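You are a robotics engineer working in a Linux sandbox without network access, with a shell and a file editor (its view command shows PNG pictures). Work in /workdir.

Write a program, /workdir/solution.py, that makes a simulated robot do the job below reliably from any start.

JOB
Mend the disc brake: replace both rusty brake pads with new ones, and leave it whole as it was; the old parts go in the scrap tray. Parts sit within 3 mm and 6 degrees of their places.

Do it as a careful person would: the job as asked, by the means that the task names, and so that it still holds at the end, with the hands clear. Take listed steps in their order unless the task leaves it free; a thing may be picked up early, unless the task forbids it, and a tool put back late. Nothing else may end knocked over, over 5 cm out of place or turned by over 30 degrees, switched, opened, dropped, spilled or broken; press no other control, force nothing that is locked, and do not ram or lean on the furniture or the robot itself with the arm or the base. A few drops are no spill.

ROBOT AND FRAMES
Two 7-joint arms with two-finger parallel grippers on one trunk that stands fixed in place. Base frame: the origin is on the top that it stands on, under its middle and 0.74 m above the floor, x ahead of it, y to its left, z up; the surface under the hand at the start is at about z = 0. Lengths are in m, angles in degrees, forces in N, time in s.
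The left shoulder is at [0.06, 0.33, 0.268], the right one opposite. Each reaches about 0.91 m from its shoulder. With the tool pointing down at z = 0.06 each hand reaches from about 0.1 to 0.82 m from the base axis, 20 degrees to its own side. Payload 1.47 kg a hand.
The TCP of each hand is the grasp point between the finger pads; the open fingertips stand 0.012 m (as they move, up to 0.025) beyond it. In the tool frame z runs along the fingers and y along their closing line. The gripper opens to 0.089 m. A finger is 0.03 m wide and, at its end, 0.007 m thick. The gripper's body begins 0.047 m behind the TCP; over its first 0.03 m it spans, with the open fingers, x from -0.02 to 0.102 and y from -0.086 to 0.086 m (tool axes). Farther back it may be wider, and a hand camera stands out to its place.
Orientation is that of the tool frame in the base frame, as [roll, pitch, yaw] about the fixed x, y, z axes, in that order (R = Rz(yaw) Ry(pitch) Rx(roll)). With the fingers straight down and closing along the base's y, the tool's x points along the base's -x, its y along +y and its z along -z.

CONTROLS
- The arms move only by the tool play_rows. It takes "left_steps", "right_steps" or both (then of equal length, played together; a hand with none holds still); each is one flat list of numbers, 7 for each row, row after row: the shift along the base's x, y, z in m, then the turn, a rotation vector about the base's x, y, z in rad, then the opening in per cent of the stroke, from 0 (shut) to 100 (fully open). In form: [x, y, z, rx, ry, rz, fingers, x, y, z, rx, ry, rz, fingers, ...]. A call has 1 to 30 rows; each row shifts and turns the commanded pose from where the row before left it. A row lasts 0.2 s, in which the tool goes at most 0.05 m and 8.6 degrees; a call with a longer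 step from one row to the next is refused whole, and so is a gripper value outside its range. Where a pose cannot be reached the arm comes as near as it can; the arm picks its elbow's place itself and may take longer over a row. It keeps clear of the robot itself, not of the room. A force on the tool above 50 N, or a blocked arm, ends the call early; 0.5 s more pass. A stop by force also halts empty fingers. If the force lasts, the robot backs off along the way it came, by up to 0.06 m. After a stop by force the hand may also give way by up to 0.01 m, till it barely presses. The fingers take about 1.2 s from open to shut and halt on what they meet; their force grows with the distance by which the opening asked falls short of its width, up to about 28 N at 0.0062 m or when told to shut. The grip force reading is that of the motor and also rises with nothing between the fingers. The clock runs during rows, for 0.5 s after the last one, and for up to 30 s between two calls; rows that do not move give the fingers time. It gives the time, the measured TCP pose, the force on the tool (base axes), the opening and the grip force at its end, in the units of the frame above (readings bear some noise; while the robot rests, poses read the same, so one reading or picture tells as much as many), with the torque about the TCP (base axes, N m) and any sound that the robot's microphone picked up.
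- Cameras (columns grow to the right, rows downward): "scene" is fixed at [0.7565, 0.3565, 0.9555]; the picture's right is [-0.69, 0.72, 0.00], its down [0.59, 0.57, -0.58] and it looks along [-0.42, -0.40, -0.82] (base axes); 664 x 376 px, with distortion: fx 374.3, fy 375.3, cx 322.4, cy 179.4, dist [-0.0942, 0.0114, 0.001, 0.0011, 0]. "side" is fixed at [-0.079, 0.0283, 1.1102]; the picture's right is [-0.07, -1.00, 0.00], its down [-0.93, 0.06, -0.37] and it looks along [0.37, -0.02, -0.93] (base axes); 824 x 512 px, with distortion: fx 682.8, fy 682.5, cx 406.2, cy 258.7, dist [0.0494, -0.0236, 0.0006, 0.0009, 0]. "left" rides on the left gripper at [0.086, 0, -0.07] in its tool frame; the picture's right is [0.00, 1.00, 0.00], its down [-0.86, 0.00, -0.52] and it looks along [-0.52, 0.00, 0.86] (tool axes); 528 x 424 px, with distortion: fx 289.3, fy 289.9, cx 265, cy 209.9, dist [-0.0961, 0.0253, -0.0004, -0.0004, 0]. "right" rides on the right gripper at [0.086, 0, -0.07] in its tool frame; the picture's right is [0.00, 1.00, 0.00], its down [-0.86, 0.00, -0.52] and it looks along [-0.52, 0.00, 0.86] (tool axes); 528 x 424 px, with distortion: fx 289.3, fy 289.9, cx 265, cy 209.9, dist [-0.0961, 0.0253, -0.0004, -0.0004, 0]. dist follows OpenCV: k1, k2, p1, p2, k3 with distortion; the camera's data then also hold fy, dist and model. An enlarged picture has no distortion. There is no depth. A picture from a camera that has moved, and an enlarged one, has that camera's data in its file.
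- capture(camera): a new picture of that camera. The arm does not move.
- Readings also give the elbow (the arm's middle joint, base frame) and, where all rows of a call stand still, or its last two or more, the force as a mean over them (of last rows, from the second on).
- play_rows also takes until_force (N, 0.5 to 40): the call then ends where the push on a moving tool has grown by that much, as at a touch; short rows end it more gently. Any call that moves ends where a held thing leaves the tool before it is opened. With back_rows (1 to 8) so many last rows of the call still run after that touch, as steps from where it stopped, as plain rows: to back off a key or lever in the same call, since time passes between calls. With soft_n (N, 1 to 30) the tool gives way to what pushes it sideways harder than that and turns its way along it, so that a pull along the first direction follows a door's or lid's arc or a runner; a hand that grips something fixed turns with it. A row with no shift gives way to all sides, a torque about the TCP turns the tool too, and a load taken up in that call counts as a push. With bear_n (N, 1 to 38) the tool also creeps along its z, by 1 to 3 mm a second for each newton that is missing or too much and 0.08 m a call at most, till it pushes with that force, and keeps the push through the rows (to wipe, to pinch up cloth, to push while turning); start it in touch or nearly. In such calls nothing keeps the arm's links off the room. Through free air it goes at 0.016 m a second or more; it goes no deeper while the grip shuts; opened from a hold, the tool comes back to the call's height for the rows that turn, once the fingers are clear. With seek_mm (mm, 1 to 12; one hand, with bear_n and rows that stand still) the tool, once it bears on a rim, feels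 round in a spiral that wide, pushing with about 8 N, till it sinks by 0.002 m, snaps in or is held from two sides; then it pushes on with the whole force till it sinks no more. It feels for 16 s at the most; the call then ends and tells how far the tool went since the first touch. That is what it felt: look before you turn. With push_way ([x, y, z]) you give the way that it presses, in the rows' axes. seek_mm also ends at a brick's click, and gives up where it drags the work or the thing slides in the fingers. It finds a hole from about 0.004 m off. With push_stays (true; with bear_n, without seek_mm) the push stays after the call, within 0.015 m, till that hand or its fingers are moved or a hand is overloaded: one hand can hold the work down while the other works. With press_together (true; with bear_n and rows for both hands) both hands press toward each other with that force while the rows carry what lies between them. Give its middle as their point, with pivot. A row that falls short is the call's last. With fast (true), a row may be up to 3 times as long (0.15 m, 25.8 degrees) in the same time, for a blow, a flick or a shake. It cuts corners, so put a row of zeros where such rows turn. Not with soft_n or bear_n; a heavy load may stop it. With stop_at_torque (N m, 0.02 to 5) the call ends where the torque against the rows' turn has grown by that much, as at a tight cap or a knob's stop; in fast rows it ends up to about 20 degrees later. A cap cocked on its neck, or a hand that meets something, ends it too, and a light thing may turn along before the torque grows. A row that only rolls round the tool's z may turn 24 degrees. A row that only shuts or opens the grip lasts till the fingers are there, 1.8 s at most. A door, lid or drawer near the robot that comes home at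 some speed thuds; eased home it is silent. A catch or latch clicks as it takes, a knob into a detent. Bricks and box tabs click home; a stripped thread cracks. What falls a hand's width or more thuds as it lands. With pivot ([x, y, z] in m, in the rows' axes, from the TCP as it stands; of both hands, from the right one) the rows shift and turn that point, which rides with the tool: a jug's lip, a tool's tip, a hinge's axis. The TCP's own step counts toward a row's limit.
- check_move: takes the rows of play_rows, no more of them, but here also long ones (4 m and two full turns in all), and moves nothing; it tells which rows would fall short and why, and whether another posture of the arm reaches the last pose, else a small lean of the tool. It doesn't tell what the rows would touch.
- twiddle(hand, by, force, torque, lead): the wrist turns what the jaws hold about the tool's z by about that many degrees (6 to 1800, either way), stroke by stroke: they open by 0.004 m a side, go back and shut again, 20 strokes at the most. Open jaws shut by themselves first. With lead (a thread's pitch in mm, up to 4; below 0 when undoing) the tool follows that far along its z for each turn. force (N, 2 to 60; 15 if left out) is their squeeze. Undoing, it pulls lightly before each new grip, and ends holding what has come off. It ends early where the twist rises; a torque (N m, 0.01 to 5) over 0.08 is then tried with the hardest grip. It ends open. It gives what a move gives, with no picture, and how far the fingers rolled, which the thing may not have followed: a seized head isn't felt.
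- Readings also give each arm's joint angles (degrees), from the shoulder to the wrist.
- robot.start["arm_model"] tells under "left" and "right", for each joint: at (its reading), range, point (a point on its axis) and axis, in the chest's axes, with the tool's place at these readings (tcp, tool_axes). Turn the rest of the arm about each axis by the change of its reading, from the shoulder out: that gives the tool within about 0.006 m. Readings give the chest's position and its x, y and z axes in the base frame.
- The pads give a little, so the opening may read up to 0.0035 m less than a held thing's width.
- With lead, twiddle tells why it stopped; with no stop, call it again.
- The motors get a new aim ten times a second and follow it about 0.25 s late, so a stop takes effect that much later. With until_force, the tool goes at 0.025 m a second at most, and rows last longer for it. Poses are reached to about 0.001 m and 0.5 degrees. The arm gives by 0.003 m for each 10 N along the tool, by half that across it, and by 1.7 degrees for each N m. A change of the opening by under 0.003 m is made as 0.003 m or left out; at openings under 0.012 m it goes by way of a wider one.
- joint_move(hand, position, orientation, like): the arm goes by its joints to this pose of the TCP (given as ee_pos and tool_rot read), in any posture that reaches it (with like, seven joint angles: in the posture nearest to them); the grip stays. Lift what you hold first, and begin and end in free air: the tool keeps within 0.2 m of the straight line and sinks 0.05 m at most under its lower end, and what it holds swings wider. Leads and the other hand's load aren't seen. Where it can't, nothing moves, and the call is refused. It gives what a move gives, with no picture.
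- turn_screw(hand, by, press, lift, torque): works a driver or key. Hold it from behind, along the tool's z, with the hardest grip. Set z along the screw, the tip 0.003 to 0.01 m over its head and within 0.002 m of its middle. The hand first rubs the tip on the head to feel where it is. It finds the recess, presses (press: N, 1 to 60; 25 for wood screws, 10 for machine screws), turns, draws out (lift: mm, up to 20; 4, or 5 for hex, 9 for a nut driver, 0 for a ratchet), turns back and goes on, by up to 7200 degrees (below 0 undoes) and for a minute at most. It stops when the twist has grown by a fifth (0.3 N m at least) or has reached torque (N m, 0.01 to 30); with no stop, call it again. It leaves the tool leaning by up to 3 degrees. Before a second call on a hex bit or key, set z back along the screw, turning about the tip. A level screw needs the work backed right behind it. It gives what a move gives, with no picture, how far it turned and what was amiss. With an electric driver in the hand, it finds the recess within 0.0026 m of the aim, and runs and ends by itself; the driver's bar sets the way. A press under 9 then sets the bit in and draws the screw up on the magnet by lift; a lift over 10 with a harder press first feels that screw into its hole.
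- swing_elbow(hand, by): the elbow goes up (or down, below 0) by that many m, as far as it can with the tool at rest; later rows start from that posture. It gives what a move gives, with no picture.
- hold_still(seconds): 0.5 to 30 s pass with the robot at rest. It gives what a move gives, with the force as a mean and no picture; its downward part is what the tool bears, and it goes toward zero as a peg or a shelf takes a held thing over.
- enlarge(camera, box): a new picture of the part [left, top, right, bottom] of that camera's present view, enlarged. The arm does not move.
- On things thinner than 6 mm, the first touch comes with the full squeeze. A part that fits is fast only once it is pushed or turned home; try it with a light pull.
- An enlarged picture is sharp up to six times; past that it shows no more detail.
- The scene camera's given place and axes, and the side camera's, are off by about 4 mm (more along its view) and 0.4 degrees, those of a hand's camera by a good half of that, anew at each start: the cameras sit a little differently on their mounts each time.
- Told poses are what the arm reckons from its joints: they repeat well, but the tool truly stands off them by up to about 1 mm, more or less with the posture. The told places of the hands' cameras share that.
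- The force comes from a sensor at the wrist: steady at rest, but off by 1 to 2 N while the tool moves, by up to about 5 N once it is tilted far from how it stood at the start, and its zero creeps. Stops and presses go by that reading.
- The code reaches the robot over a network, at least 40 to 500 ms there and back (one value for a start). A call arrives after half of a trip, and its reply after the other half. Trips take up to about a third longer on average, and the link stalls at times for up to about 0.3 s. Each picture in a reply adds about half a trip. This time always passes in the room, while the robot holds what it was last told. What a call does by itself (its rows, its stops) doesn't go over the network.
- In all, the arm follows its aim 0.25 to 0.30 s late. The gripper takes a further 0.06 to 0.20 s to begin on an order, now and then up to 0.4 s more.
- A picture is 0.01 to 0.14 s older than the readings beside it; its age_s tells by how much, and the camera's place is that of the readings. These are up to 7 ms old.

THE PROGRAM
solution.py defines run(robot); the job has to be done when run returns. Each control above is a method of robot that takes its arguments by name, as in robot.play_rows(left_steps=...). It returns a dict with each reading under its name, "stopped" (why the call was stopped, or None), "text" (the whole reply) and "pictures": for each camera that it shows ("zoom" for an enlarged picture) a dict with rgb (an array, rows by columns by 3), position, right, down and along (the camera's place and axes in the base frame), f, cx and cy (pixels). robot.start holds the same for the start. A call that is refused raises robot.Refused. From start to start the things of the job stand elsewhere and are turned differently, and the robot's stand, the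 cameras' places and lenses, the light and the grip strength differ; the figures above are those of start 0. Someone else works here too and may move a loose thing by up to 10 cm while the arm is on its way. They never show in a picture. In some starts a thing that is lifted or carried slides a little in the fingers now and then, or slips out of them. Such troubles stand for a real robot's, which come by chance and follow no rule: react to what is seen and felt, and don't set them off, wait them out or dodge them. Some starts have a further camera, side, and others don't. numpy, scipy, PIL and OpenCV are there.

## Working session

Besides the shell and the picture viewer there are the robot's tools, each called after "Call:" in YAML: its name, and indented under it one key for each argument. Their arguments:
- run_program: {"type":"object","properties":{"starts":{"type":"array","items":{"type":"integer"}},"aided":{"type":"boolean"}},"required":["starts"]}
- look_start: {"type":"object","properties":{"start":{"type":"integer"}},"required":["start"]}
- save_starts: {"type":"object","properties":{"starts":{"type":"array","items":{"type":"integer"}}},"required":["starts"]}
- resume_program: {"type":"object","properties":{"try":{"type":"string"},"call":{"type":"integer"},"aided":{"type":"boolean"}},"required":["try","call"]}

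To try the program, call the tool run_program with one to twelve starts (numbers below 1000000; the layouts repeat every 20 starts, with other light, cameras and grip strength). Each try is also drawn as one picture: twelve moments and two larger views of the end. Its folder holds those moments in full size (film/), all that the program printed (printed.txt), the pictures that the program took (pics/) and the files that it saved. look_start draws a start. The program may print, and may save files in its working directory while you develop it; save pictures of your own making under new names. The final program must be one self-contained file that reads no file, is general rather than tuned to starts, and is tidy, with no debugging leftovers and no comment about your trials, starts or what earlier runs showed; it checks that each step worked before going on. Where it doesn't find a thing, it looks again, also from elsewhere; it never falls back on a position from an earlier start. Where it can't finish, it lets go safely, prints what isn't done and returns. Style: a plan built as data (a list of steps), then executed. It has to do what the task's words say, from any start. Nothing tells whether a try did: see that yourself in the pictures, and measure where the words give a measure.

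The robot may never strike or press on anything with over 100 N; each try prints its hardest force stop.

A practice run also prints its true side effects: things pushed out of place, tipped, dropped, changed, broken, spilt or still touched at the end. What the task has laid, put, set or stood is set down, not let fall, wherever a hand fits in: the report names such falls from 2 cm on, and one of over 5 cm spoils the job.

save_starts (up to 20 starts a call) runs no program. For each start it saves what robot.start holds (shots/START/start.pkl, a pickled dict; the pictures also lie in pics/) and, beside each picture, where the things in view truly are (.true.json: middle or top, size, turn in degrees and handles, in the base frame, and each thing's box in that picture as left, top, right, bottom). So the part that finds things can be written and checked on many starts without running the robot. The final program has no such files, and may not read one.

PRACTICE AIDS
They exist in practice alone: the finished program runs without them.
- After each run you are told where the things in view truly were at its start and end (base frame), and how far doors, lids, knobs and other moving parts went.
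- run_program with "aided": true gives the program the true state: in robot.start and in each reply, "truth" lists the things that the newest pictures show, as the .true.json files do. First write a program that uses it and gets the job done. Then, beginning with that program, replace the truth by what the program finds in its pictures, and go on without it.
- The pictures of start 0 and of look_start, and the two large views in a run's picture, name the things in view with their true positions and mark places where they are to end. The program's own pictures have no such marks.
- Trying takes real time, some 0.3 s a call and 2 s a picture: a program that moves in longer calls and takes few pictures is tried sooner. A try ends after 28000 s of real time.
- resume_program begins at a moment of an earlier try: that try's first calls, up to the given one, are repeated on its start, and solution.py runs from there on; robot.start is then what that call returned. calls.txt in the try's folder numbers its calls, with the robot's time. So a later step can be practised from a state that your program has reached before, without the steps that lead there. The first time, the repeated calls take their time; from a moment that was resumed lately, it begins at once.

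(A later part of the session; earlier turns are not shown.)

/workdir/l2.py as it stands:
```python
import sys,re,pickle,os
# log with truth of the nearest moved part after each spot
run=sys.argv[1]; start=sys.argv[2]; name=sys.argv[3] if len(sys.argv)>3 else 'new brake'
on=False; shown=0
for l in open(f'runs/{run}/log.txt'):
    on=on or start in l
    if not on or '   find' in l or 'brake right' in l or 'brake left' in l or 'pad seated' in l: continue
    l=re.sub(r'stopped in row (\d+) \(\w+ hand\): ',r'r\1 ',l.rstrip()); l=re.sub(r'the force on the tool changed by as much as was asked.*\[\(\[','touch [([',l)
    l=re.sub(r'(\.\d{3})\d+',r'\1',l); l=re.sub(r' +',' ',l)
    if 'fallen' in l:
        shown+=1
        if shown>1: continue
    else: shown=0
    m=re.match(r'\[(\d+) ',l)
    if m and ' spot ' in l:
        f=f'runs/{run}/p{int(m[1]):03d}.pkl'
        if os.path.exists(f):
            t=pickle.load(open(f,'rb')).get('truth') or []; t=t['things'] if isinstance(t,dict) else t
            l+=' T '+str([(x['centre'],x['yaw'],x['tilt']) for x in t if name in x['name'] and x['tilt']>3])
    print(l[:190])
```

```bash
cd /workdir; f(){ python3 l2.py $1 "$2" "$3" 2>/dev/null | grep -v "unwind\|by joints\|tray growth\|there " | cut -c1-170; }; f 039_start66 "== scrap the near" rusty | head -40; echo; f 039_start70 "== scrap the near" rusty | head -18; echo; f 039_start70 "== fit the first" "new brake" | head -24
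```

```text
[153 198s] == scrap the near rusty pad
[170 216s] DROPPED a rusty pad at [0.307, -0.025, 0.345] width 0.0
[171 221s] LOST a rusty pad [314.8 -25.8 246.6 0.1 0.2 -0.3] the held thing left the tool
scrap the near rusty pad: a rusty pad slipped out of the fingers
[175 228s] == scrap the near rusty pad
[193 256s] pad in hand [ 2.2 -0.2 -0.5 0. -0.5 0.4] [ 422.4 -310.2 92.2 0.5 59.8 -73.6] tool [ -8.7 1. 99.1 -179.9 34.4 179.6] 0.986
[197 263s] laid 58.473 0.088 [ 453.2 -411.7 34.9 179.9 -25.5 106.4] [-0.7 0.7 1.7]
[204 270s] == scrap the far rusty pad
[221 291s] DROPPED a rusty pad at [0.353, -0.025, 0.344] width 0.0
[222 297s] LOST a rusty pad [ 361.6 -25.7 246. 0.1 0.1 -179.9] the held thing left the tool
scrap the far rusty pad: a rusty pad slipped out of the fingers
[226 304s] == scrap the far rusty pad
[241 318s] spot [ 0.442 -0.344 0.02 ] 3 T [([0.444, -0.379, 0.012], -164.0, 90), ([0.182, -0.508, 0.008], 120.0, 90)]
[241 318s] fallen a rusty pad [ 425.3 -323.9 14.3 -100.9 89.2 -174.4] 1.0 0.84
[250 339s] spot [ 0.442 -0.344 0.02 ] 3 T [([0.444, -0.379, 0.012], -164.0, 90), ([0.182, -0.508, 0.008], 120.0, 90)]
[250 339s] fallen a rusty pad [ 426.5 -324.3 12.8 152.4 89.6 78.8] 0.97 0.81
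[265 368s] spot [ 0.2 -0.484 0.02 ] 3 T [([0.444, -0.379, 0.012], -164.0, 90), ([0.182, -0.508, 0.008], 120.0, 90)]
[265 368s] fallen a rusty pad [ 229.9 -478.4 13.4 -177.1 89. 33.1] 0.97 0.84
[266 368s] grip 52 0.028 False [ 164.2 -516.6 36.1 179.9 -14. -149.8] 0.012
[290 425s] pad in hand [ 3.3 1.6 -1. 0.5 -6.1 -0.4] [337.1 92.9 202.9 0.6 -12.8 89.9] tool [ 7.5 -0.8 101.8 179.5 6.1 0.4] 0.723
[295 432s] pad in hand [-0.5 -0.1 0.6 0.1 0.5 0.2] [ 431.2 -344.3 58.9 0.8 -30.7 105.8] tool [ 7. -0.5 101.2 179.4 5.6 0.1] 0.925
[301 443s] STOP r5 touch [([0.436, -0.354, 0.048], [-0.6, 0.2, -2.2], 0.027)]
[302 444s] laid 26.825 0.088 [ 436.9 -354.2 48.2 180. -24.7 106.2] [-0.4 0.2 -0.6]
[311 459s] == clear the right hand
[313 462s] == fit the first new pad
[317 473s] racked pad True [ 169. 237.1 9.4 -0.2 0.3 -165.1] 0.954
[334 496s] DROPPED a new pad at [0.357, -0.024, 0.322] width 0.0
[335 501s] LOST a new pad [ 361.2 -24.3 222.3 -0.2 -0.5 -179.8] the held thing left the tool
fit the first new pad: a new pad slipped out of the fingers
[338 504s] == fit the first new pad
[352 515s] spot [ 0.355 -0.044 0.18 ] 3 T [([0.444, -0.379, 0.012], -164.0, 90), ([0.429, -0.326, 0.026], 16.0, 74)]
[352 515s] fallen a new pad [346.3 7. 153.3 62.4 60.6 -3.9] 0.93 0.95
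[353 515s] grip 74 0.028 True [ 372.3 -92.9 199.3 -154.2 0.3 -62.8] 0.003
[370 555s] STOP r12 touch [([0.108, -0.019, 0.090], [-0.5, 0.2, -2.5], 0.027)]
[389 577s] spot [ 0.142 -0.040 0.02 ] 3 T [([0.444, -0.379, 0.012], -164.0, 90), ([0.429, -0.326, 0.026], 16.0, 74)]
[389 577s] fallen a new pad [195. -16.4 2.7 102.3 89.2 -52.2] 1.0 0.85
[390 577s] grip 27 0.028 False [ 120.8 -51.4 27.2 -179.2 0.2 -154.5] 0.005
[398 598s] STOP r15 touch [([0.120, -0.051, 0.024], [-0.1, 0.4, 1.0], 0.044)]
[398 598s] touched [ 0.5 0.1 3.1 -0.2 0.4 0.2]
[413 620s] pad in hand [ -4.9 0.5 -10.7 -0.2 1.1 -0.1] [ 336.9 -158.5 195.1 0.2 8.3 89.7] tool [ 2.8 -1. 111.8 179.8 1.1 -179.9] 0.958

[150 199s] == scrap the near rusty pad
[165 217s] DROPPED a rusty pad at [0.36, -0.074, 0.344] width 0.0
[166 222s] LOST a rusty pad [368.1 -75.7 246.8 -0.3 -0.3 -0.5] the held thing left the tool
scrap the near rusty pad: a rusty pad slipped out of the fingers
[170 230s] == scrap the near rusty pad
[185 244s] spot [ 0.413 -0.078 0.18 ] 3 T [([0.235, -0.297, 0.009], 124.0, 88)]
[185 244s] fallen a rusty pad [413.4 -73.2 96.7 -1.4 0.2 179.5] 0.75 0.75
[194 260s] spot [ 0.413 -0.078 0.18 ] 3 T [([0.235, -0.297, 0.009], 124.0, 88)]
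[194 260s] fallen a rusty pad [413.4 -74.8 97. -0.1 -0.4 1. ] 0.59 0.69
[203 276s] spot [ 0.255 -0.268 0.02 ] 3 T [([0.235, -0.297, 0.009], 124.0, 88)]
[203 276s] fallen a rusty pad [ 282.6 -266.5 13.2 134.4 89.7 -12. ] 0.98 0.86
[204 276s] grip 148 0.079 True [ 256.8 -283.6 28.2 -179.8 -14.8 -146.4] 0.015
[220 329s] STOP r25 touch [([0.180, -0.000, 0.024], [0.1, -0.6, -2.7], 0.08)]
[237 346s] spot [ 0.183 -0.007 0.02 ] 3 T [([0.185, 0.024, 0.008], -11.0, 90)]
[237 346s] fallen a rusty pad [ 175.2 -31.4 11.8 -110. 88.1 -31.6] 0.98 0.85
[238 346s] grip 51 0.028 False [191.1 49.3 35.6 178.2 0.6 78.4] 0.013
[260 394s] pad in hand [-11.3 0.3 6.8 0. -2.7 -0.2] [389.6 29.2 209.5 -0. -9.5 89.7] tool [ 15.8 -0.2 93.5 180. 2.7 0.2] 0.597
[265 403s] pad in hand [ 3. -0.1 3.5 -0.1 -4.3 -0. ] [ 493.8 -341.9 64.7 -0.2 -32.2 96. ] tool [ 19.5 -0.3 88.8 -179.9 7. 0.3] 0.746

[315 484s] == fit the first new pad
[321 496s] racked pad True [361.4 223.9 9.8 -0.2 0.3 177.5] 0.945
[337 514s] DROPPED a new pad at [0.406, -0.076, 0.345] width 0.0
[338 524s] LOST a new pad [ 411.8 -75.5 245.2 -0.1 -0.2 -179.4] the held thing left the tool
fit the first new pad: a new pad slipped out of the fingers
[341 527s] == fit the first new pad
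[355 539s] spot [0.465 0.221 0.02 ] 3 T [([0.537, -0.126, 0.008], 5.0, 90)]
[355 539s] fallen a new pad [436.1 220.5 9.5 0.5 -0.4 176.8] 0.78 0.58
[364 554s] spot [0.465 0.221 0.02 ] 3 T [([0.537, -0.126, 0.008], 5.0, 90)]
[364 554s] fallen a new pad [437.1 220.9 8.5 0.3 -0.4 177.1] 0.9 0.71
[367 565s] spot [0.685 0.324 0.02 ] 1 T [([0.537, -0.126, 0.008], 5.0, 90)]
[376 577s] spot [0.685 0.324 0.02 ] 3 T [([0.537, -0.126, 0.008], 5.0, 90)]
[376 577s] spot [ 0.53 -0.136 0.02 ] 0 T [([0.537, -0.126, 0.008], 5.0, 90)]
[386 604s] spot [ 0.53 -0.136 0.02 ] 2 T [([0.537, -0.126, 0.008], 5.0, 90)]
[386 604s] fallen a new pad [ 542.9 -181.6 11.3 90.3 88.9 -174.3] 1.0 0.85
[387 604s] grip 194 0.079 True [ 541.7 -165.6 26.4 -178.9 15. 95.6] 0.001
[405 649s] STOP r27 touch [([0.192, -0.009, 0.021], [-0.5, 0.5, -2.4], 0.08)]
[424 669s] spot [0.183 0.006 0.02 ] 3 T [([0.16, 0.016, 0.008], 51.0, 90)]
[424 669s] fallen a new pad [203.8 -18.6 11.7 14.6 88.3 155.4] 1.0 0.87
[425 669s] grip 51 0.028 False [ 140.9 32.8 38.7 -179.6 -1.6 140.9] 0.016
[447 715s] pad in hand [ 6.2 -0.1 -12. -0.5 -0.3 -179.9] [ 388.7 -199.1 194.6 -0.4 6.9 90.2] tool [ 6.7 -1.1 113. 179.5 -0.3 179.9] 0.489
[452 725s] pad in hand [ 1.2 0.6 -2.8 -0.5 1.3 -179.9] [ 366.7 -73.8 185.9 -0.3 1.1 -180. ] tool [ -8.2 0.7 115.6 180. -1.6 -0.2] 0.731
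[453 731s] short [359.8 -73.5 301.5 180. -1.5 0. ] [364.8 -74.5 300.8 179.6 -0.6 84.6] [7.5, 88.8, 133.5, 91.3, -87.6, 134.0, -175.3]
fit the first new pad: the left arm fell short of its aim
```

```bash
cd /workdir && wc -l src/*.py && cat src/50_steps.py
```

```text
   14 src/00_head.py
   56 src/10_geometry.py
  168 src/20_engine.py
  113 src/25_search.py
   45 src/30_models.py
  242 src/35_things.py
  342 src/40_hands.py
  477 src/50_steps.py
   97 src/60_plan.py
 1554 total
# ---------------------------------------------------------------- the job

PIN_SEATS = {"right": pose((-0.0645, -0.028, 0.1495)), "left": pose((-0.0645, 0.028, 0.1495))}
PAD_SEATS = {"near": pose((-0.0228, 0, 0.096)), "far": pose((0.0228, 0, 0.096), yaw=180)}
BEHIND_PIN = tool_at((-0.0155, 0, 0.015))
PIN_FORCE, PIN_ROCK, PIN_PRESS = 13, 18, 34
PIN_BINDS, PIN_FREE, PIN_AT_FACE = 0.044, 0.054, PIN_LENGTH - HEAD_LENGTH
HOLE_MIDDLE = 0.0295
OPEN_SPOTS = grid([0.22, 0.18, 0.14], [0, -0.04, 0.04, -0.08, 0.08], [0])
TRAY_FLOOR = grid(np.linspace(-0.095, 0.095, 30), np.linspace(-0.052, 0.052, 16), [0.012])
TRAY_RIM = frame(0.106, 0.0635, 0.043, 0.005)
GIVE_ALONG, GIVE_ACROSS = 0.0005, 0.00015


def shows_lining(pad, eye):
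    return carry(inv(pad), eye)[0] > 0


def right_way_round(pad, part, view):
    """The pad's placement, turned about if the view shows its other face."""
    lining_shows = share(view, part.colour, carry(pad, PAD_BACK)) < 0.5
    return pad @ pose(yaw=180 * (lining_shows != shows_lining(pad, view.origin)))


def stands_out(pin, seat):
    return gap_between(pin, seat @ pose((HOLE_MIDDLE, 0, 0))) - HOLE_MIDDLE


def pin_at(seat, out, droop=0, yaw=0):
    """A pin that stands out beyond its seat, pivoted in its hole."""
    return seat @ pose((HOLE_MIDDLE, 0, 0), yaw, -droop) @ pose((-HOLE_MIDDLE - out, 0, 0))


def droop_at(out):
    """How far a pin that is left alone in its hole droops, as it runs out of support."""
    return np.interp(out, (0.035, 0.053, 0.064, 0.068, 0.071), (0, 2.7, 4.5, 6.3, 9))


def lies_in_tray(pad, tray):
    body = carry(inv(tray) @ pad, PAD_POINTS)
    return np.all(np.abs(body[:, :2]) < (0.112, 0.07)) and body[:, 2].mean() < 0.045


def same_pad(first, second):
    return np.linalg.norm(carry(first, (0, 0, TAB_MIDDLE)) - carry(second, (0, 0, TAB_MIDDLE))) < 0.012


class Job:
    """The hands, what they have seen, and the steps that they can do."""

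    def __init__(self, robot):
        self.seen = {}
        self.left, self.right = Hand(robot, "left", self.seen), Hand(robot, "right", self.seen)
        self.brake_for = {}
        self.empty_slots = list(PAD_SEATS)
        self.failed_grips = []
        self.tray_covered, self.none_outside = 0, False

    # -- looking

    def look_round(self, hand, *things):
        hand.calibrate()
        view = hand.look()
        for thing in things:
            found = thing.find(view, (0.36, 0.2 * hand.outward), 0.36, slack=0.18)
            if found:
                self.seen[thing] = found[0]
        if BRAKE in self.seen:
            self.seen[TABS] = self.seen[BRAKE]

    def measure_brake(self, hand):
        """Fits the caliper in this hand's own close view, so that the arm's errors cancel out."""
        rough, view = hand.locate(BRAKE)
        guesses = [rough @ pose((0, y, 0), yaw) for y, yaw in product((0, 0.007, -0.007), (0, 4, -4, 8, -8))]
        brake, support = best_fit(CALIPER_EDGES, view, guesses, (0.005, 0.005, 0.003, 0.2, 0.2, 3))
        log("brake", hand.side, par(brake), support)  #DBG
        if support < 0.6:
            raise Trouble("the caliper is not seen clearly")
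        self.seen[BRAKE] = self.seen[TABS] = self.brake_for[hand] = brake
        return brake, view

    def look_at_hole(self, hand, side):
        """The seat of a pin, and the pin if it is in its hole."""
        brake, view = self.measure_brake(hand)
        seat, mask = brake @ PIN_SEATS[side], brass(view)
        head = grid(np.linspace(0.002, 0.022, 6), [-0.004, 0.004], [0.002])
        places = np.array([(out, droop_at(out), yaw) for out in np.arange(-0.002, 0.074, 0.002)
                           for yaw in range(-8, 9, 2) if abs(yaw) <= 4 + droop_at(out)])
        shares = np.array([sample(mask, view.project(carry(pin_at(seat, *place), head))).mean() for place in places])
        if shares.max() < 0.6:
            return seat, None
        out, droop, yaw = places[shares > 0.97 * shares.max()].mean(0)
        pin, support = best_fit(HEAD_EDGES, view, [pin_at(seat, out + more, droop, yaw) for more in (0, 0.004, -0.004)],
                                (0.003, 0.002, 0.0003, 0, 0, 1), 0.7)
        log("pin in hole", round(out, 4), "out", round(stands_out(pin, seat), 4), par(inv(seat) @ pin), support)  #DBG
        return seat, pin

    @staticmethod
    def measure_pin(hand):
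        """Finds where the pin sits in the fingers."""
        view = hand.look(carry(hand.held, (0.04, 0, 0)), 2.2)
        guesses = [hand.held @ pose((x, 0, z), pitch=pitch)
                   for pitch, x, z in product((0, 10, -10), (0, 0.004, -0.004), (0, -0.004, 0.004, -0.008))]
        pin, support = best_fit(GRIPPED_HEAD_EDGES, view, guesses, (0.004, 0.0003, 0.004, 0, 4, 0.3), 0.85)
        log("pin in hand", par(inv(hand.held) @ pin), par(pin), support)  #DBG
        if support > 0.6:
            hand.load.placement = inv(hand.tool) @ pin

    def measure_pad(self, hand):
        """Finds where the pad sits in the fingers; it may have slid in them or swung about the grip.

        A pad that cannot be made out, or that hangs by the very tip of its tab, is set down to be gripped afresh.
        """
        part = hand.load.part
        view = hand.look(carry(hand.held, (0, 0, 0.05)), 1.3)
        grip, looks = hand.tool @ pose((0, 0, GRIP_DEPTH)), part.pattern.looks([view], hand.held[:3, 3])
        slides = grid(np.arange(-0.012, 0.013, 0.003), [0], np.arange(-0.009, 0.031, 0.003)) @ grip[:3, :3].T
        guesses = []
        for swing in range(-60, 61, 5):
            swung = grip @ pose(pitch=swing) @ inv(grip) @ hand.held
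            scores = part.pattern.scores(looks, swung, slides) - 3 * np.linalg.norm(slides, axis=1) - 0.002 * abs(swing)
            guesses.append((scores.max(), shifted(swung, *slides[scores.argmax()])))
        guesses = [guess for _, guess in sorted(guesses, key=lambda entry: -entry[0])]
        about = inv(guesses[0]) @ right_way_round(guesses[0], part, view)
        model = pad_edges(part.edges[0].cue, shows_lining(hand.held @ about, view.origin), held=True)
        pad, support = best_fit(model, view, [guess @ about for guess in (hand.held, *guesses)],
                                (0.005, 0.002, 0.005, 1, 5, 2), 0.82)
        log("pad in hand", par(inv(hand.held) @ pad), par(pad), "tool", par(inv(pad) @ hand.tool), support)  #DBG
        hand.load.placement = inv(hand.tool) @ pad
        if support < 0.45 or carry(inv(pad) @ hand.tool, (0, 0, fingertips(TAB_WIDTH)))[2] > 0.106:
            self.set_down(hand)
            raise Trouble(f"{part.name} does not sit well in the fingers")

    # -- checks

    def pin_stands_out(self, hand, side, least, most):
        seat, pin = self.look_at_hole(hand, side)
        return pin is not None and least < stands_out(pin, seat) < most

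    def tray_holds_more(self, hand):
        """A slight change in the tray counts only once no rusty pad has been found outside it."""
        tray, view = hand.locate(TRAY)
        growth = 1 - share(view, yellow, carry(tray, TRAY_FLOOR)) - self.tray_covered
        rim_bare = sum(share(view, colour, carry(tray, TRAY_RIM)) for colour in (yellow, dark))
        log("tray growth", growth, "rim", rim_bare)  #DBG
        if not (growth > 0.08 and rim_bare > 0.98 or growth > 0.005 and self.none_outside):
            return False
        self.tray_covered, self.none_outside = self.tray_covered + growth, False
        return True

    def brake_holds(self, hand, count):
        brake, view = self.measure_brake(hand)
        self.empty_slots = []
        for place, seat in PAD_SEATS.items():
            pad, support = fit(pad_edges(GREEN, lowest=0.07), [view], brake @ seat, (0.0003, 0.001, 0.003, 1, 0.2, 0.5))
            there = share(view, green, carry(brake @ seat, TAB_ROOT))
            log("pad seated", place, par(inv(brake @ seat) @ pad), support, there)  #DBG
            if there < 0.6 or support < 0.6 or gap_between(pad, brake @ seat) > 0.005:
                self.empty_slots.append(place)
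        return len(PAD_SEATS) - len(self.empty_slots) >= count

    # -- fallen parts

    def room_for(self, tool, grip):
        """How clear the opened hand stays, on its last way to a pose, of the bench and of what stands on it."""
        points = hand_points(grip.width + grip.play)
        tips = points[:, 2] > fingertips(grip.width + grip.play) - 0.006
        way = carry(tool, np.concatenate([points[~tips], carry(APPROACH, points)]))
        tips = carry(tool, points[tips]) + (0, 0, 0.002)
        return min(clearance(self.seen, way, [TABS]) - 0.003, way[:, 2].min(),
                   clearance(self.seen, tips, [TABS]), tips[:, 2].min())

    def choose_grip(self, hand, part, placement):
        """The plainest grip for which there is room and reach, if any."""
        def drawbacks(grip):
            tool = placement @ grip.tool
            outreach = carry(tool, (0.1, 0, -0.07))[0] - tool[0, 3]
            return (lean(tool) + 40 * grip.makeshift + 50 * outreach + 100 * self.failed_grips.count(grip)
                    + 40 * (not 8 < hand.wound(tool) < 352) + 20000 * max(0, 0.002 - self.room_for(tool, grip)))

        for grip in sorted((grip for grip in part.grips if lean(placement @ grip.tool) < 62), key=drawbacks):
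            if self.room_for(placement @ grip.tool, grip) > -0.003 and hand.reaches(placement @ grip.tool):
                log("grip", part.grips.index(grip), grip.width, grip.makeshift, par(placement @ grip.tool), self.room_for(placement @ grip.tool, grip))  #DBG
                return grip
        return None

    def pick_fallen(self, hand, part, wanted):
        """Finds a fallen part and lifts it; False if this hand cannot get at it."""
        placement, views = hand.find_fallen(part, wanted)
        if part is PIN:
            placement = pose(placement[:3, 3], heading(placement[:3, 0]), -np.degrees(np.arcsin(placement[2, 0])))
        else:
            squarest = max(views, key=lambda view: abs(carry(inv(placement), view.origin)[0]))
            placement = right_way_round(placement, part, squarest)
        hand.left_at = carry(placement, part.points.mean(0))
        grip = self.choose_grip(hand, part, placement)
        if grip is None:
            return False
        self.failed_grips.append(grip)
        ready = placement @ grip.tool @ APPROACH
        above = shifted(ready, z=max(0.02, 0.17 - ready[2, 3]))
        hand.open(grip.width + grip.play)
        hand.travel(above)
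        if not hand.feel(ready, 6):
            hand.move(above)
            raise Trouble(f"the hand met something on its way to {part.name}")
        hand.pick(part, placement, grip)
        self.failed_grips.clear()
        hand.move(ready, 0.006)
        hand.move(above, 0.015)
        return True

    def retrieve(self, hand, part, wanted):
        """Picks up a fallen part. One that lies awkwardly is first shifted into the open, by either hand."""
        for _ in range(3):
            with suppress(NotFound):
                self.pick_fallen(hand, part, wanted)
            if not hand.load:
                self.hand_over(hand, part, wanted)
            elif hand.load.grip.makeshift:
                self.set_down(hand)
            else:
                return
        raise Trouble(f"{part.name} could not be gripped as the job needs")

    def hand_over(self, hand, part, wanted):
        """Has the other hand look for a fallen part and bring it within this one's reach."""
        other = self.left if hand is self.right else self.right
        other.left_at = hand.left_at
        self.stand_back(hand)
        try:
            if not self.pick_fallen(other, part, wanted):
                raise Trouble(f"{part.name} lies where neither hand can get at it")
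        finally:
            self.stand_back(other)
            hand.left_at, other.left_at = other.left_at, None

    def retrieve_pad(self, hand, part, wanted):
        """Picks up a fallen pad by its tab, so that it hangs from the fingers."""
        self.retrieve(hand, part, wanted)
        if lean(inv(hand.load.placement)) > 40:
            self.straighten_pad(hand)

    def straighten_pad(self, hand):
        """Swings a pad that was gripped crosswise in line with the fingers, with its foot on the caliper's side."""
        gripped = inv(hand.load.placement)
        turned = gripped[1, 1] < 0
        wall = self.seen[BRAKE] @ pose((0, -hand.outward * CALIPER_SIDE, 0.122), 90 * hand.outward)

        def swung(pitch, gap=0.0):
            pad = wall @ pose((-gap, 0, 0), pitch=-8 - 0.4 * pitch) @ pose((-0.0025 if turned else -0.0125, 0, 0))
            return pad @ tool_at((0, 0, TAB_NECK), pitch=pitch) @ pose((0, 0, 0.003 - fingertips(TAB_WIDTH)))

        hand.travel(swung(lean(gripped), 0.015))
        for pitch in np.linspace(lean(gripped), 0, 6):
            hand.feel(swung(pitch), 30)
        hand.load.placement = inv(tab_grip(0, turned).tool)
        hand.move(shifted(swung(0, 0.01), z=0.08) @ pose(pitch=15), 0.015)
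        self.measure_pad(hand)  #DBG

    def set_down(self, hand):
        """Puts the load on the bench, as it hangs, where there is most room to grip it afresh."""
        part, body = hand.load.part, carry(hand.held, hand.load.part.points)
        underside = np.append(body.mean(0)[:2], body[:, 2].min())
        regrip = min((hand.held @ grip.tool for grip in part.grips if not grip.makeshift), key=lean)
        points = np.concatenate([carry(hand.tool, hand.points()), carry(regrip, hand_points(0.04))])
        moves = [pose(spot, yaw) @ pose(-underside) for spot in OPEN_SPOTS for yaw in range(0, 360, 45)]
        for move in sorted(moves, key=lambda move: -min(0.03, clearance(self.seen, carry(move, points)))):
            if all(20 < hand.wound(move @ tool) < 340 and hand.reaches(move @ tool) for tool in (hand.tool, regrip)):
                over = shifted(move @ hand.tool, z=0.14 - (move @ hand.tool)[2, 3])
                hand.travel(over)
                hand.feel(shifted(over, z=-0.13), 3)
                return hand.let_go()
        raise Trouble(f"there is no room to set {part.name} down")

    # -- pins

    @staticmethod
    def work_pin(hand, seat, goal):
        """Slides the held pin along its hole till it stands out by `goal` or stalls.

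        The pin can bind harder than the fingers hold it, so it is rocked under a bounded force,
        while the hand gives way to what pushes it sideways.
        """
        way = np.sign(stands_out(hand.held, seat) - goal) * seat[:3, 0]
        goal_point, roll, progress = carry(seat, (-goal, 0, 0)), 0, [0.0]

        def stroke(advance, new_roll):
            across = hand.force - (hand.force @ way) * way
            axis = pose(hand.held[:3, 3], heading(seat[:3, 0]))
            rocked = axis @ pose(roll=new_roll - roll) @ inv(axis) @ hand.tool
            hand.play(hand.rows_to(shifted(rocked, *(advance * way + GIVE_ACROSS * across)), 0.003))

        for _ in range(60):
            before = hand.held[:3, 3]
            remaining = (goal_point - before) @ way
            if remaining < 0.0003 or len(progress) > 5 and sum(progress[-3:]) < 0.0005:
                break
            new_roll = -PIN_ROCK if roll > 0 else PIN_ROCK
            preload = 0.7 * GIVE_ALONG * (PIN_FORCE + hand.force @ way)
            stroke(min(min(progress[-1], remaining) + preload, 0.006), new_roll)
            roll = new_roll
            progress.append((hand.held[:3, 3] - before) @ way)
        log("worked", len(progress), "out", round(stands_out(hand.held, seat), 4), "mm/stroke", (np.array(progress) * 1e3).round(1)[2::3], hand.force)  #DBG
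        stroke(0.7 * GIVE_ALONG * hand.force @ way, 0)

    def take_pin(self, hand, side):
        """Grips a pin in its hole, or wherever it has fallen."""
        _, pin = self.look_at_hole(hand, side)
        if pin is None:
            return self.retrieve(hand, PIN, lambda found: found[2, 3] < 0.1)
        hand.move(shifted(pin @ HEAD_GRIP.tool, z=0.09))
        hand.pick(PIN, pin, HEAD_GRIP)

    def slide_pin(self, hand, side, goal):
        """Slides the held pin till it stands out by `goal`, and leaves it resting in its hole."""
        seat = self.brake_for[hand] @ PIN_SEATS[side]
        if stands_out(hand.held, seat) > PIN_AT_FACE - 0.005:
            self.enter_pin(hand, seat)
        if stands_out(hand.held, seat) > PIN_BINDS > goal:
            self.measure_pin(hand)
            hand.move(hand.holding_at(pin_at(seat, stands_out(hand.held, seat))), 0.003)
            hand.feel(hand.holding_at(pin_at(seat, PIN_BINDS)), 8)
            log("pushed to", stands_out(hand.held, seat), hand.force)  #DBG
        if min(goal, stands_out(hand.held, seat)) < PIN_BINDS:
            self.work_pin(hand, seat, min(goal, PIN_FREE))
        elif hand.feel(hand.holding_at(pin_at(seat, goal)), 10, 0.003):
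            hand.move(hand.holding_at(pin_at(seat, goal, 0.7 * droop_at(goal))), 0.002)
        hand.let_go()

    def enter_pin(self, hand, seat):
        """Brings the tip of a loose pin into its hole."""
        def standing_out(distance, y=0.0, z=0.0):
            return hand.holding_at(seat @ pose((-distance, y, z)))

        hand.travel(standing_out(PIN_AT_FACE + 0.03))
        for y, z in ((0, 0), (0, 0.002), (0, -0.002), (0.002, 0), (-0.002, 0), (0, 0.004), (0, -0.004)):
            self.measure_pin(hand)
            hand.settle(standing_out(PIN_AT_FACE + 0.006, y, z))
            hand.feel(standing_out(PIN_AT_FACE - 0.009, y, z), 4, 0.003)
            log("entered", y, z, stands_out(hand.held, seat), hand.force)  #DBG
            if stands_out(hand.held, seat) < PIN_AT_FACE - 0.005:
                return
            hand.move(standing_out(PIN_AT_FACE + 0.03))
        raise Trouble("the pin does not find its hole")

    def press_pin(self, hand, side):
        """Pushes the pin home with the side of the shut fingers."""
        seat, pin = self.look_at_hole(hand, side)
        if pin is None:
            raise Trouble("the pin is not in its hole")
        ready = seat @ pose((-stands_out(pin, seat) - 0.008, 0, 0)) @ BEHIND_PIN
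        hand.open(0)
        hand.move(shifted(ready, z=0.05))
        hand.settle(ready)
        hand.feel(seat @ pose((PIN_PRESS * GIVE_ALONG, 0, 0)) @ BEHIND_PIN, PIN_PRESS, 0.002)
        log("pressed", par(inv(seat @ BEHIND_PIN) @ hand.tool), hand.force)  #DBG
        hand.play(hand.rows_to(ready, 0.01))
        hand.move(shifted(ready, z=0.05))

    # -- pads

    def pull_pad(self, hand, part, places):
        """Lifts a pad out of one of the slots; False if there is none, or if that has failed before."""
        brake, view = self.measure_brake(hand)
        for pad in (brake @ PAD_SEATS[place] for place in places):
            grip = PULL_GRIPS[shows_lining(pad, view.origin)]
            log("there", share(view, part.colour, carry(pad, TAB_ROOT)))  #DBG
            if share(view, part.colour, carry(pad, TAB_ROOT)) > 0.7 and self.failed_grips.count(grip) < 2:
                self.failed_grips.append(grip)
                hand.travel(shifted(pad @ grip.tool @ APPROACH, z=0.03))
                hand.pick(part, pad, grip)
                self.failed_grips.clear()
                hand.move(shifted(pad @ grip.tool, z=0.04), 0.006)
                hand.move(shifted(pad @ grip.tool, z=0.09), 0.012)
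                return True
        return False

    def take_rusty_pad(self, hand, place):
        def wanted(pad):
            return not (place == "near" and same_pad(pad, self.seen[BRAKE] @ PAD_SEATS["far"])
                        or lies_in_tray(pad, self.seen[TRAY]))

        try:
            return self.pull_pad(hand, RUSTY_PAD, [place]) or self.retrieve_pad(hand, RUSTY_PAD, wanted)
        except NotFound:
            self.none_outside = True
            raise

    def lay_pad(self, hand, foot_x):
        tray, _ = hand.locate(TRAY)
        self.measure_pad(hand)
        foot = tray @ pose((foot_x, 0, FLOOR + 0.008))
        reach = carry(pose(pitch=25) @ TOOL_DOWN, (0, 0, GRIP_DEPTH) - hand.load.placement[:3, 3])
        first_tilt, radius = np.degrees(np.arctan2(reach[0], reach[2])), np.linalg.norm(reach)

        def leaning(tilt):
            grip = carry(pose(pitch=tilt), (0, 0, radius))
            return foot @ tool_at(grip, pitch=25) @ pose((0, 0, -GRIP_DEPTH))

        hand.move(shifted(leaning(first_tilt), z=0.05))
        for tilt in np.linspace(first_tilt, 83, 2 + int(abs(83 - first_tilt) / 15)):
            if not hand.feel(leaning(tilt), 14):
                break
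        log("laid", first_tilt, radius, par(hand.tool), hand.force)  #DBG
        hand.let_go()

    def take_new_pad(self, hand):
        """Takes a pad that sits badly in its slot, else one that has fallen, else the next from the holder."""
        def wanted(pad):
            seated = [self.seen[BRAKE] @ seat for place, seat in PAD_SEATS.items() if place not in self.empty_slots]
            racked = [self.seen[RACKED_PAD]] if RACKED_PAD in self.seen else []
            return not any(same_pad(pad, other) for other in seated + racked)

        if self.pull_pad(hand, NEW_PAD, self.empty_slots):
            return
        ways = [lambda: self.unrack_pad(hand), lambda: self.retrieve_pad(hand, NEW_PAD, wanted)]
        first, second = ways if hand.left_at is None else reversed(ways)
        try:
            first()
        except NotFound:
            second()

    def unrack_pad(self, hand):
        rough, view = hand.locate(RACKED_PAD)
        lining = share(view, green, carry(rough, PAD_BACK)) < 0.5
        pad, support = fit(pad_edges(GREEN, lowest=0.045), [view], rough, (0.003, 0.003, 0.002, 0.5, 1, 2),
                           (0.004, 0.002, 0.001))
        log("racked pad", lining, par(pad), support)  #DBG
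        pad = pad @ pose(yaw=180 * lining)
        grip = tab_grip(-20, lining if len(self.empty_slots) == 2 else "far" in self.empty_slots)
        hand.travel(pad @ grip.tool @ APPROACH)
        hand.pick(NEW_PAD, pad, grip)
        del self.seen[RACKED_PAD]
        if RACK not in self.seen:
            self.seen[RACKED_PAD] = RACKED_PAD.faced(pad @ pose((RACK_PITCH, 0, 0)))
        self.seen[RACK] = pad @ pose((RACK_PITCH / 2, 0, -0.01))
        hand.move(shifted(hand.tool, z=0.04), 0.006)

    def seat_pad(self, hand):
        place = min(self.empty_slots, key=lambda place: abs(wrap(tool_yaw(hand.holding_at(PAD_SEATS[place])))))
        seat = self.brake_for[hand] @ PAD_SEATS[place]
        top = CALIPER_TOP - seat[2, 3]

        def raised(height, inward=0.0):
            return hand.holding_at(seat @ pose((inward, 0, height)))

        hand.travel(raised(top + 0.06))
        if not hand.feel(raised(top + 0.025), 6):
            hand.move(raised(top + 0.06))
            self.set_down(hand)
            raise Trouble("something is in the way over the slot")
        for inward in (0, -0.001, 0.001):
            self.measure_pad(hand)
            hand.settle(raised(max(top + 0.015, (inv(seat) @ hand.held)[2, 3]), 0.002))
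            if hand.feel(raised(top - 0.01, 0.002), 6):
                hand.settle(raised(top - 0.01, inward))
                hand.feel(raised(-0.004, inward), 8)
            log("pad down", par(inv(seat) @ hand.held), hand.force)  #DBG
            if (inv(seat) @ hand.held)[2, 3] < 0.008:
                break
            hand.move(raised(top + 0.025), 0.01)
        else:
            raise Trouble("the pad does not go down into its slot")
        hand.let_go()

    def stand_back(self, hand):
        """Goes to rest. A part still in hand is left in the caliper if it sits in it, else set down on the bench."""
        if hand.load:
            points = carry(inv(self.seen[BRAKE]) @ hand.held, hand.load.part.points)
            if np.any(np.all(np.abs(points) < (0.04, 0.045, CALIPER_TOP), axis=1)):
                hand.let_go()
            else:
                self.set_down(hand)
        hand.travel(hand.rest)
```

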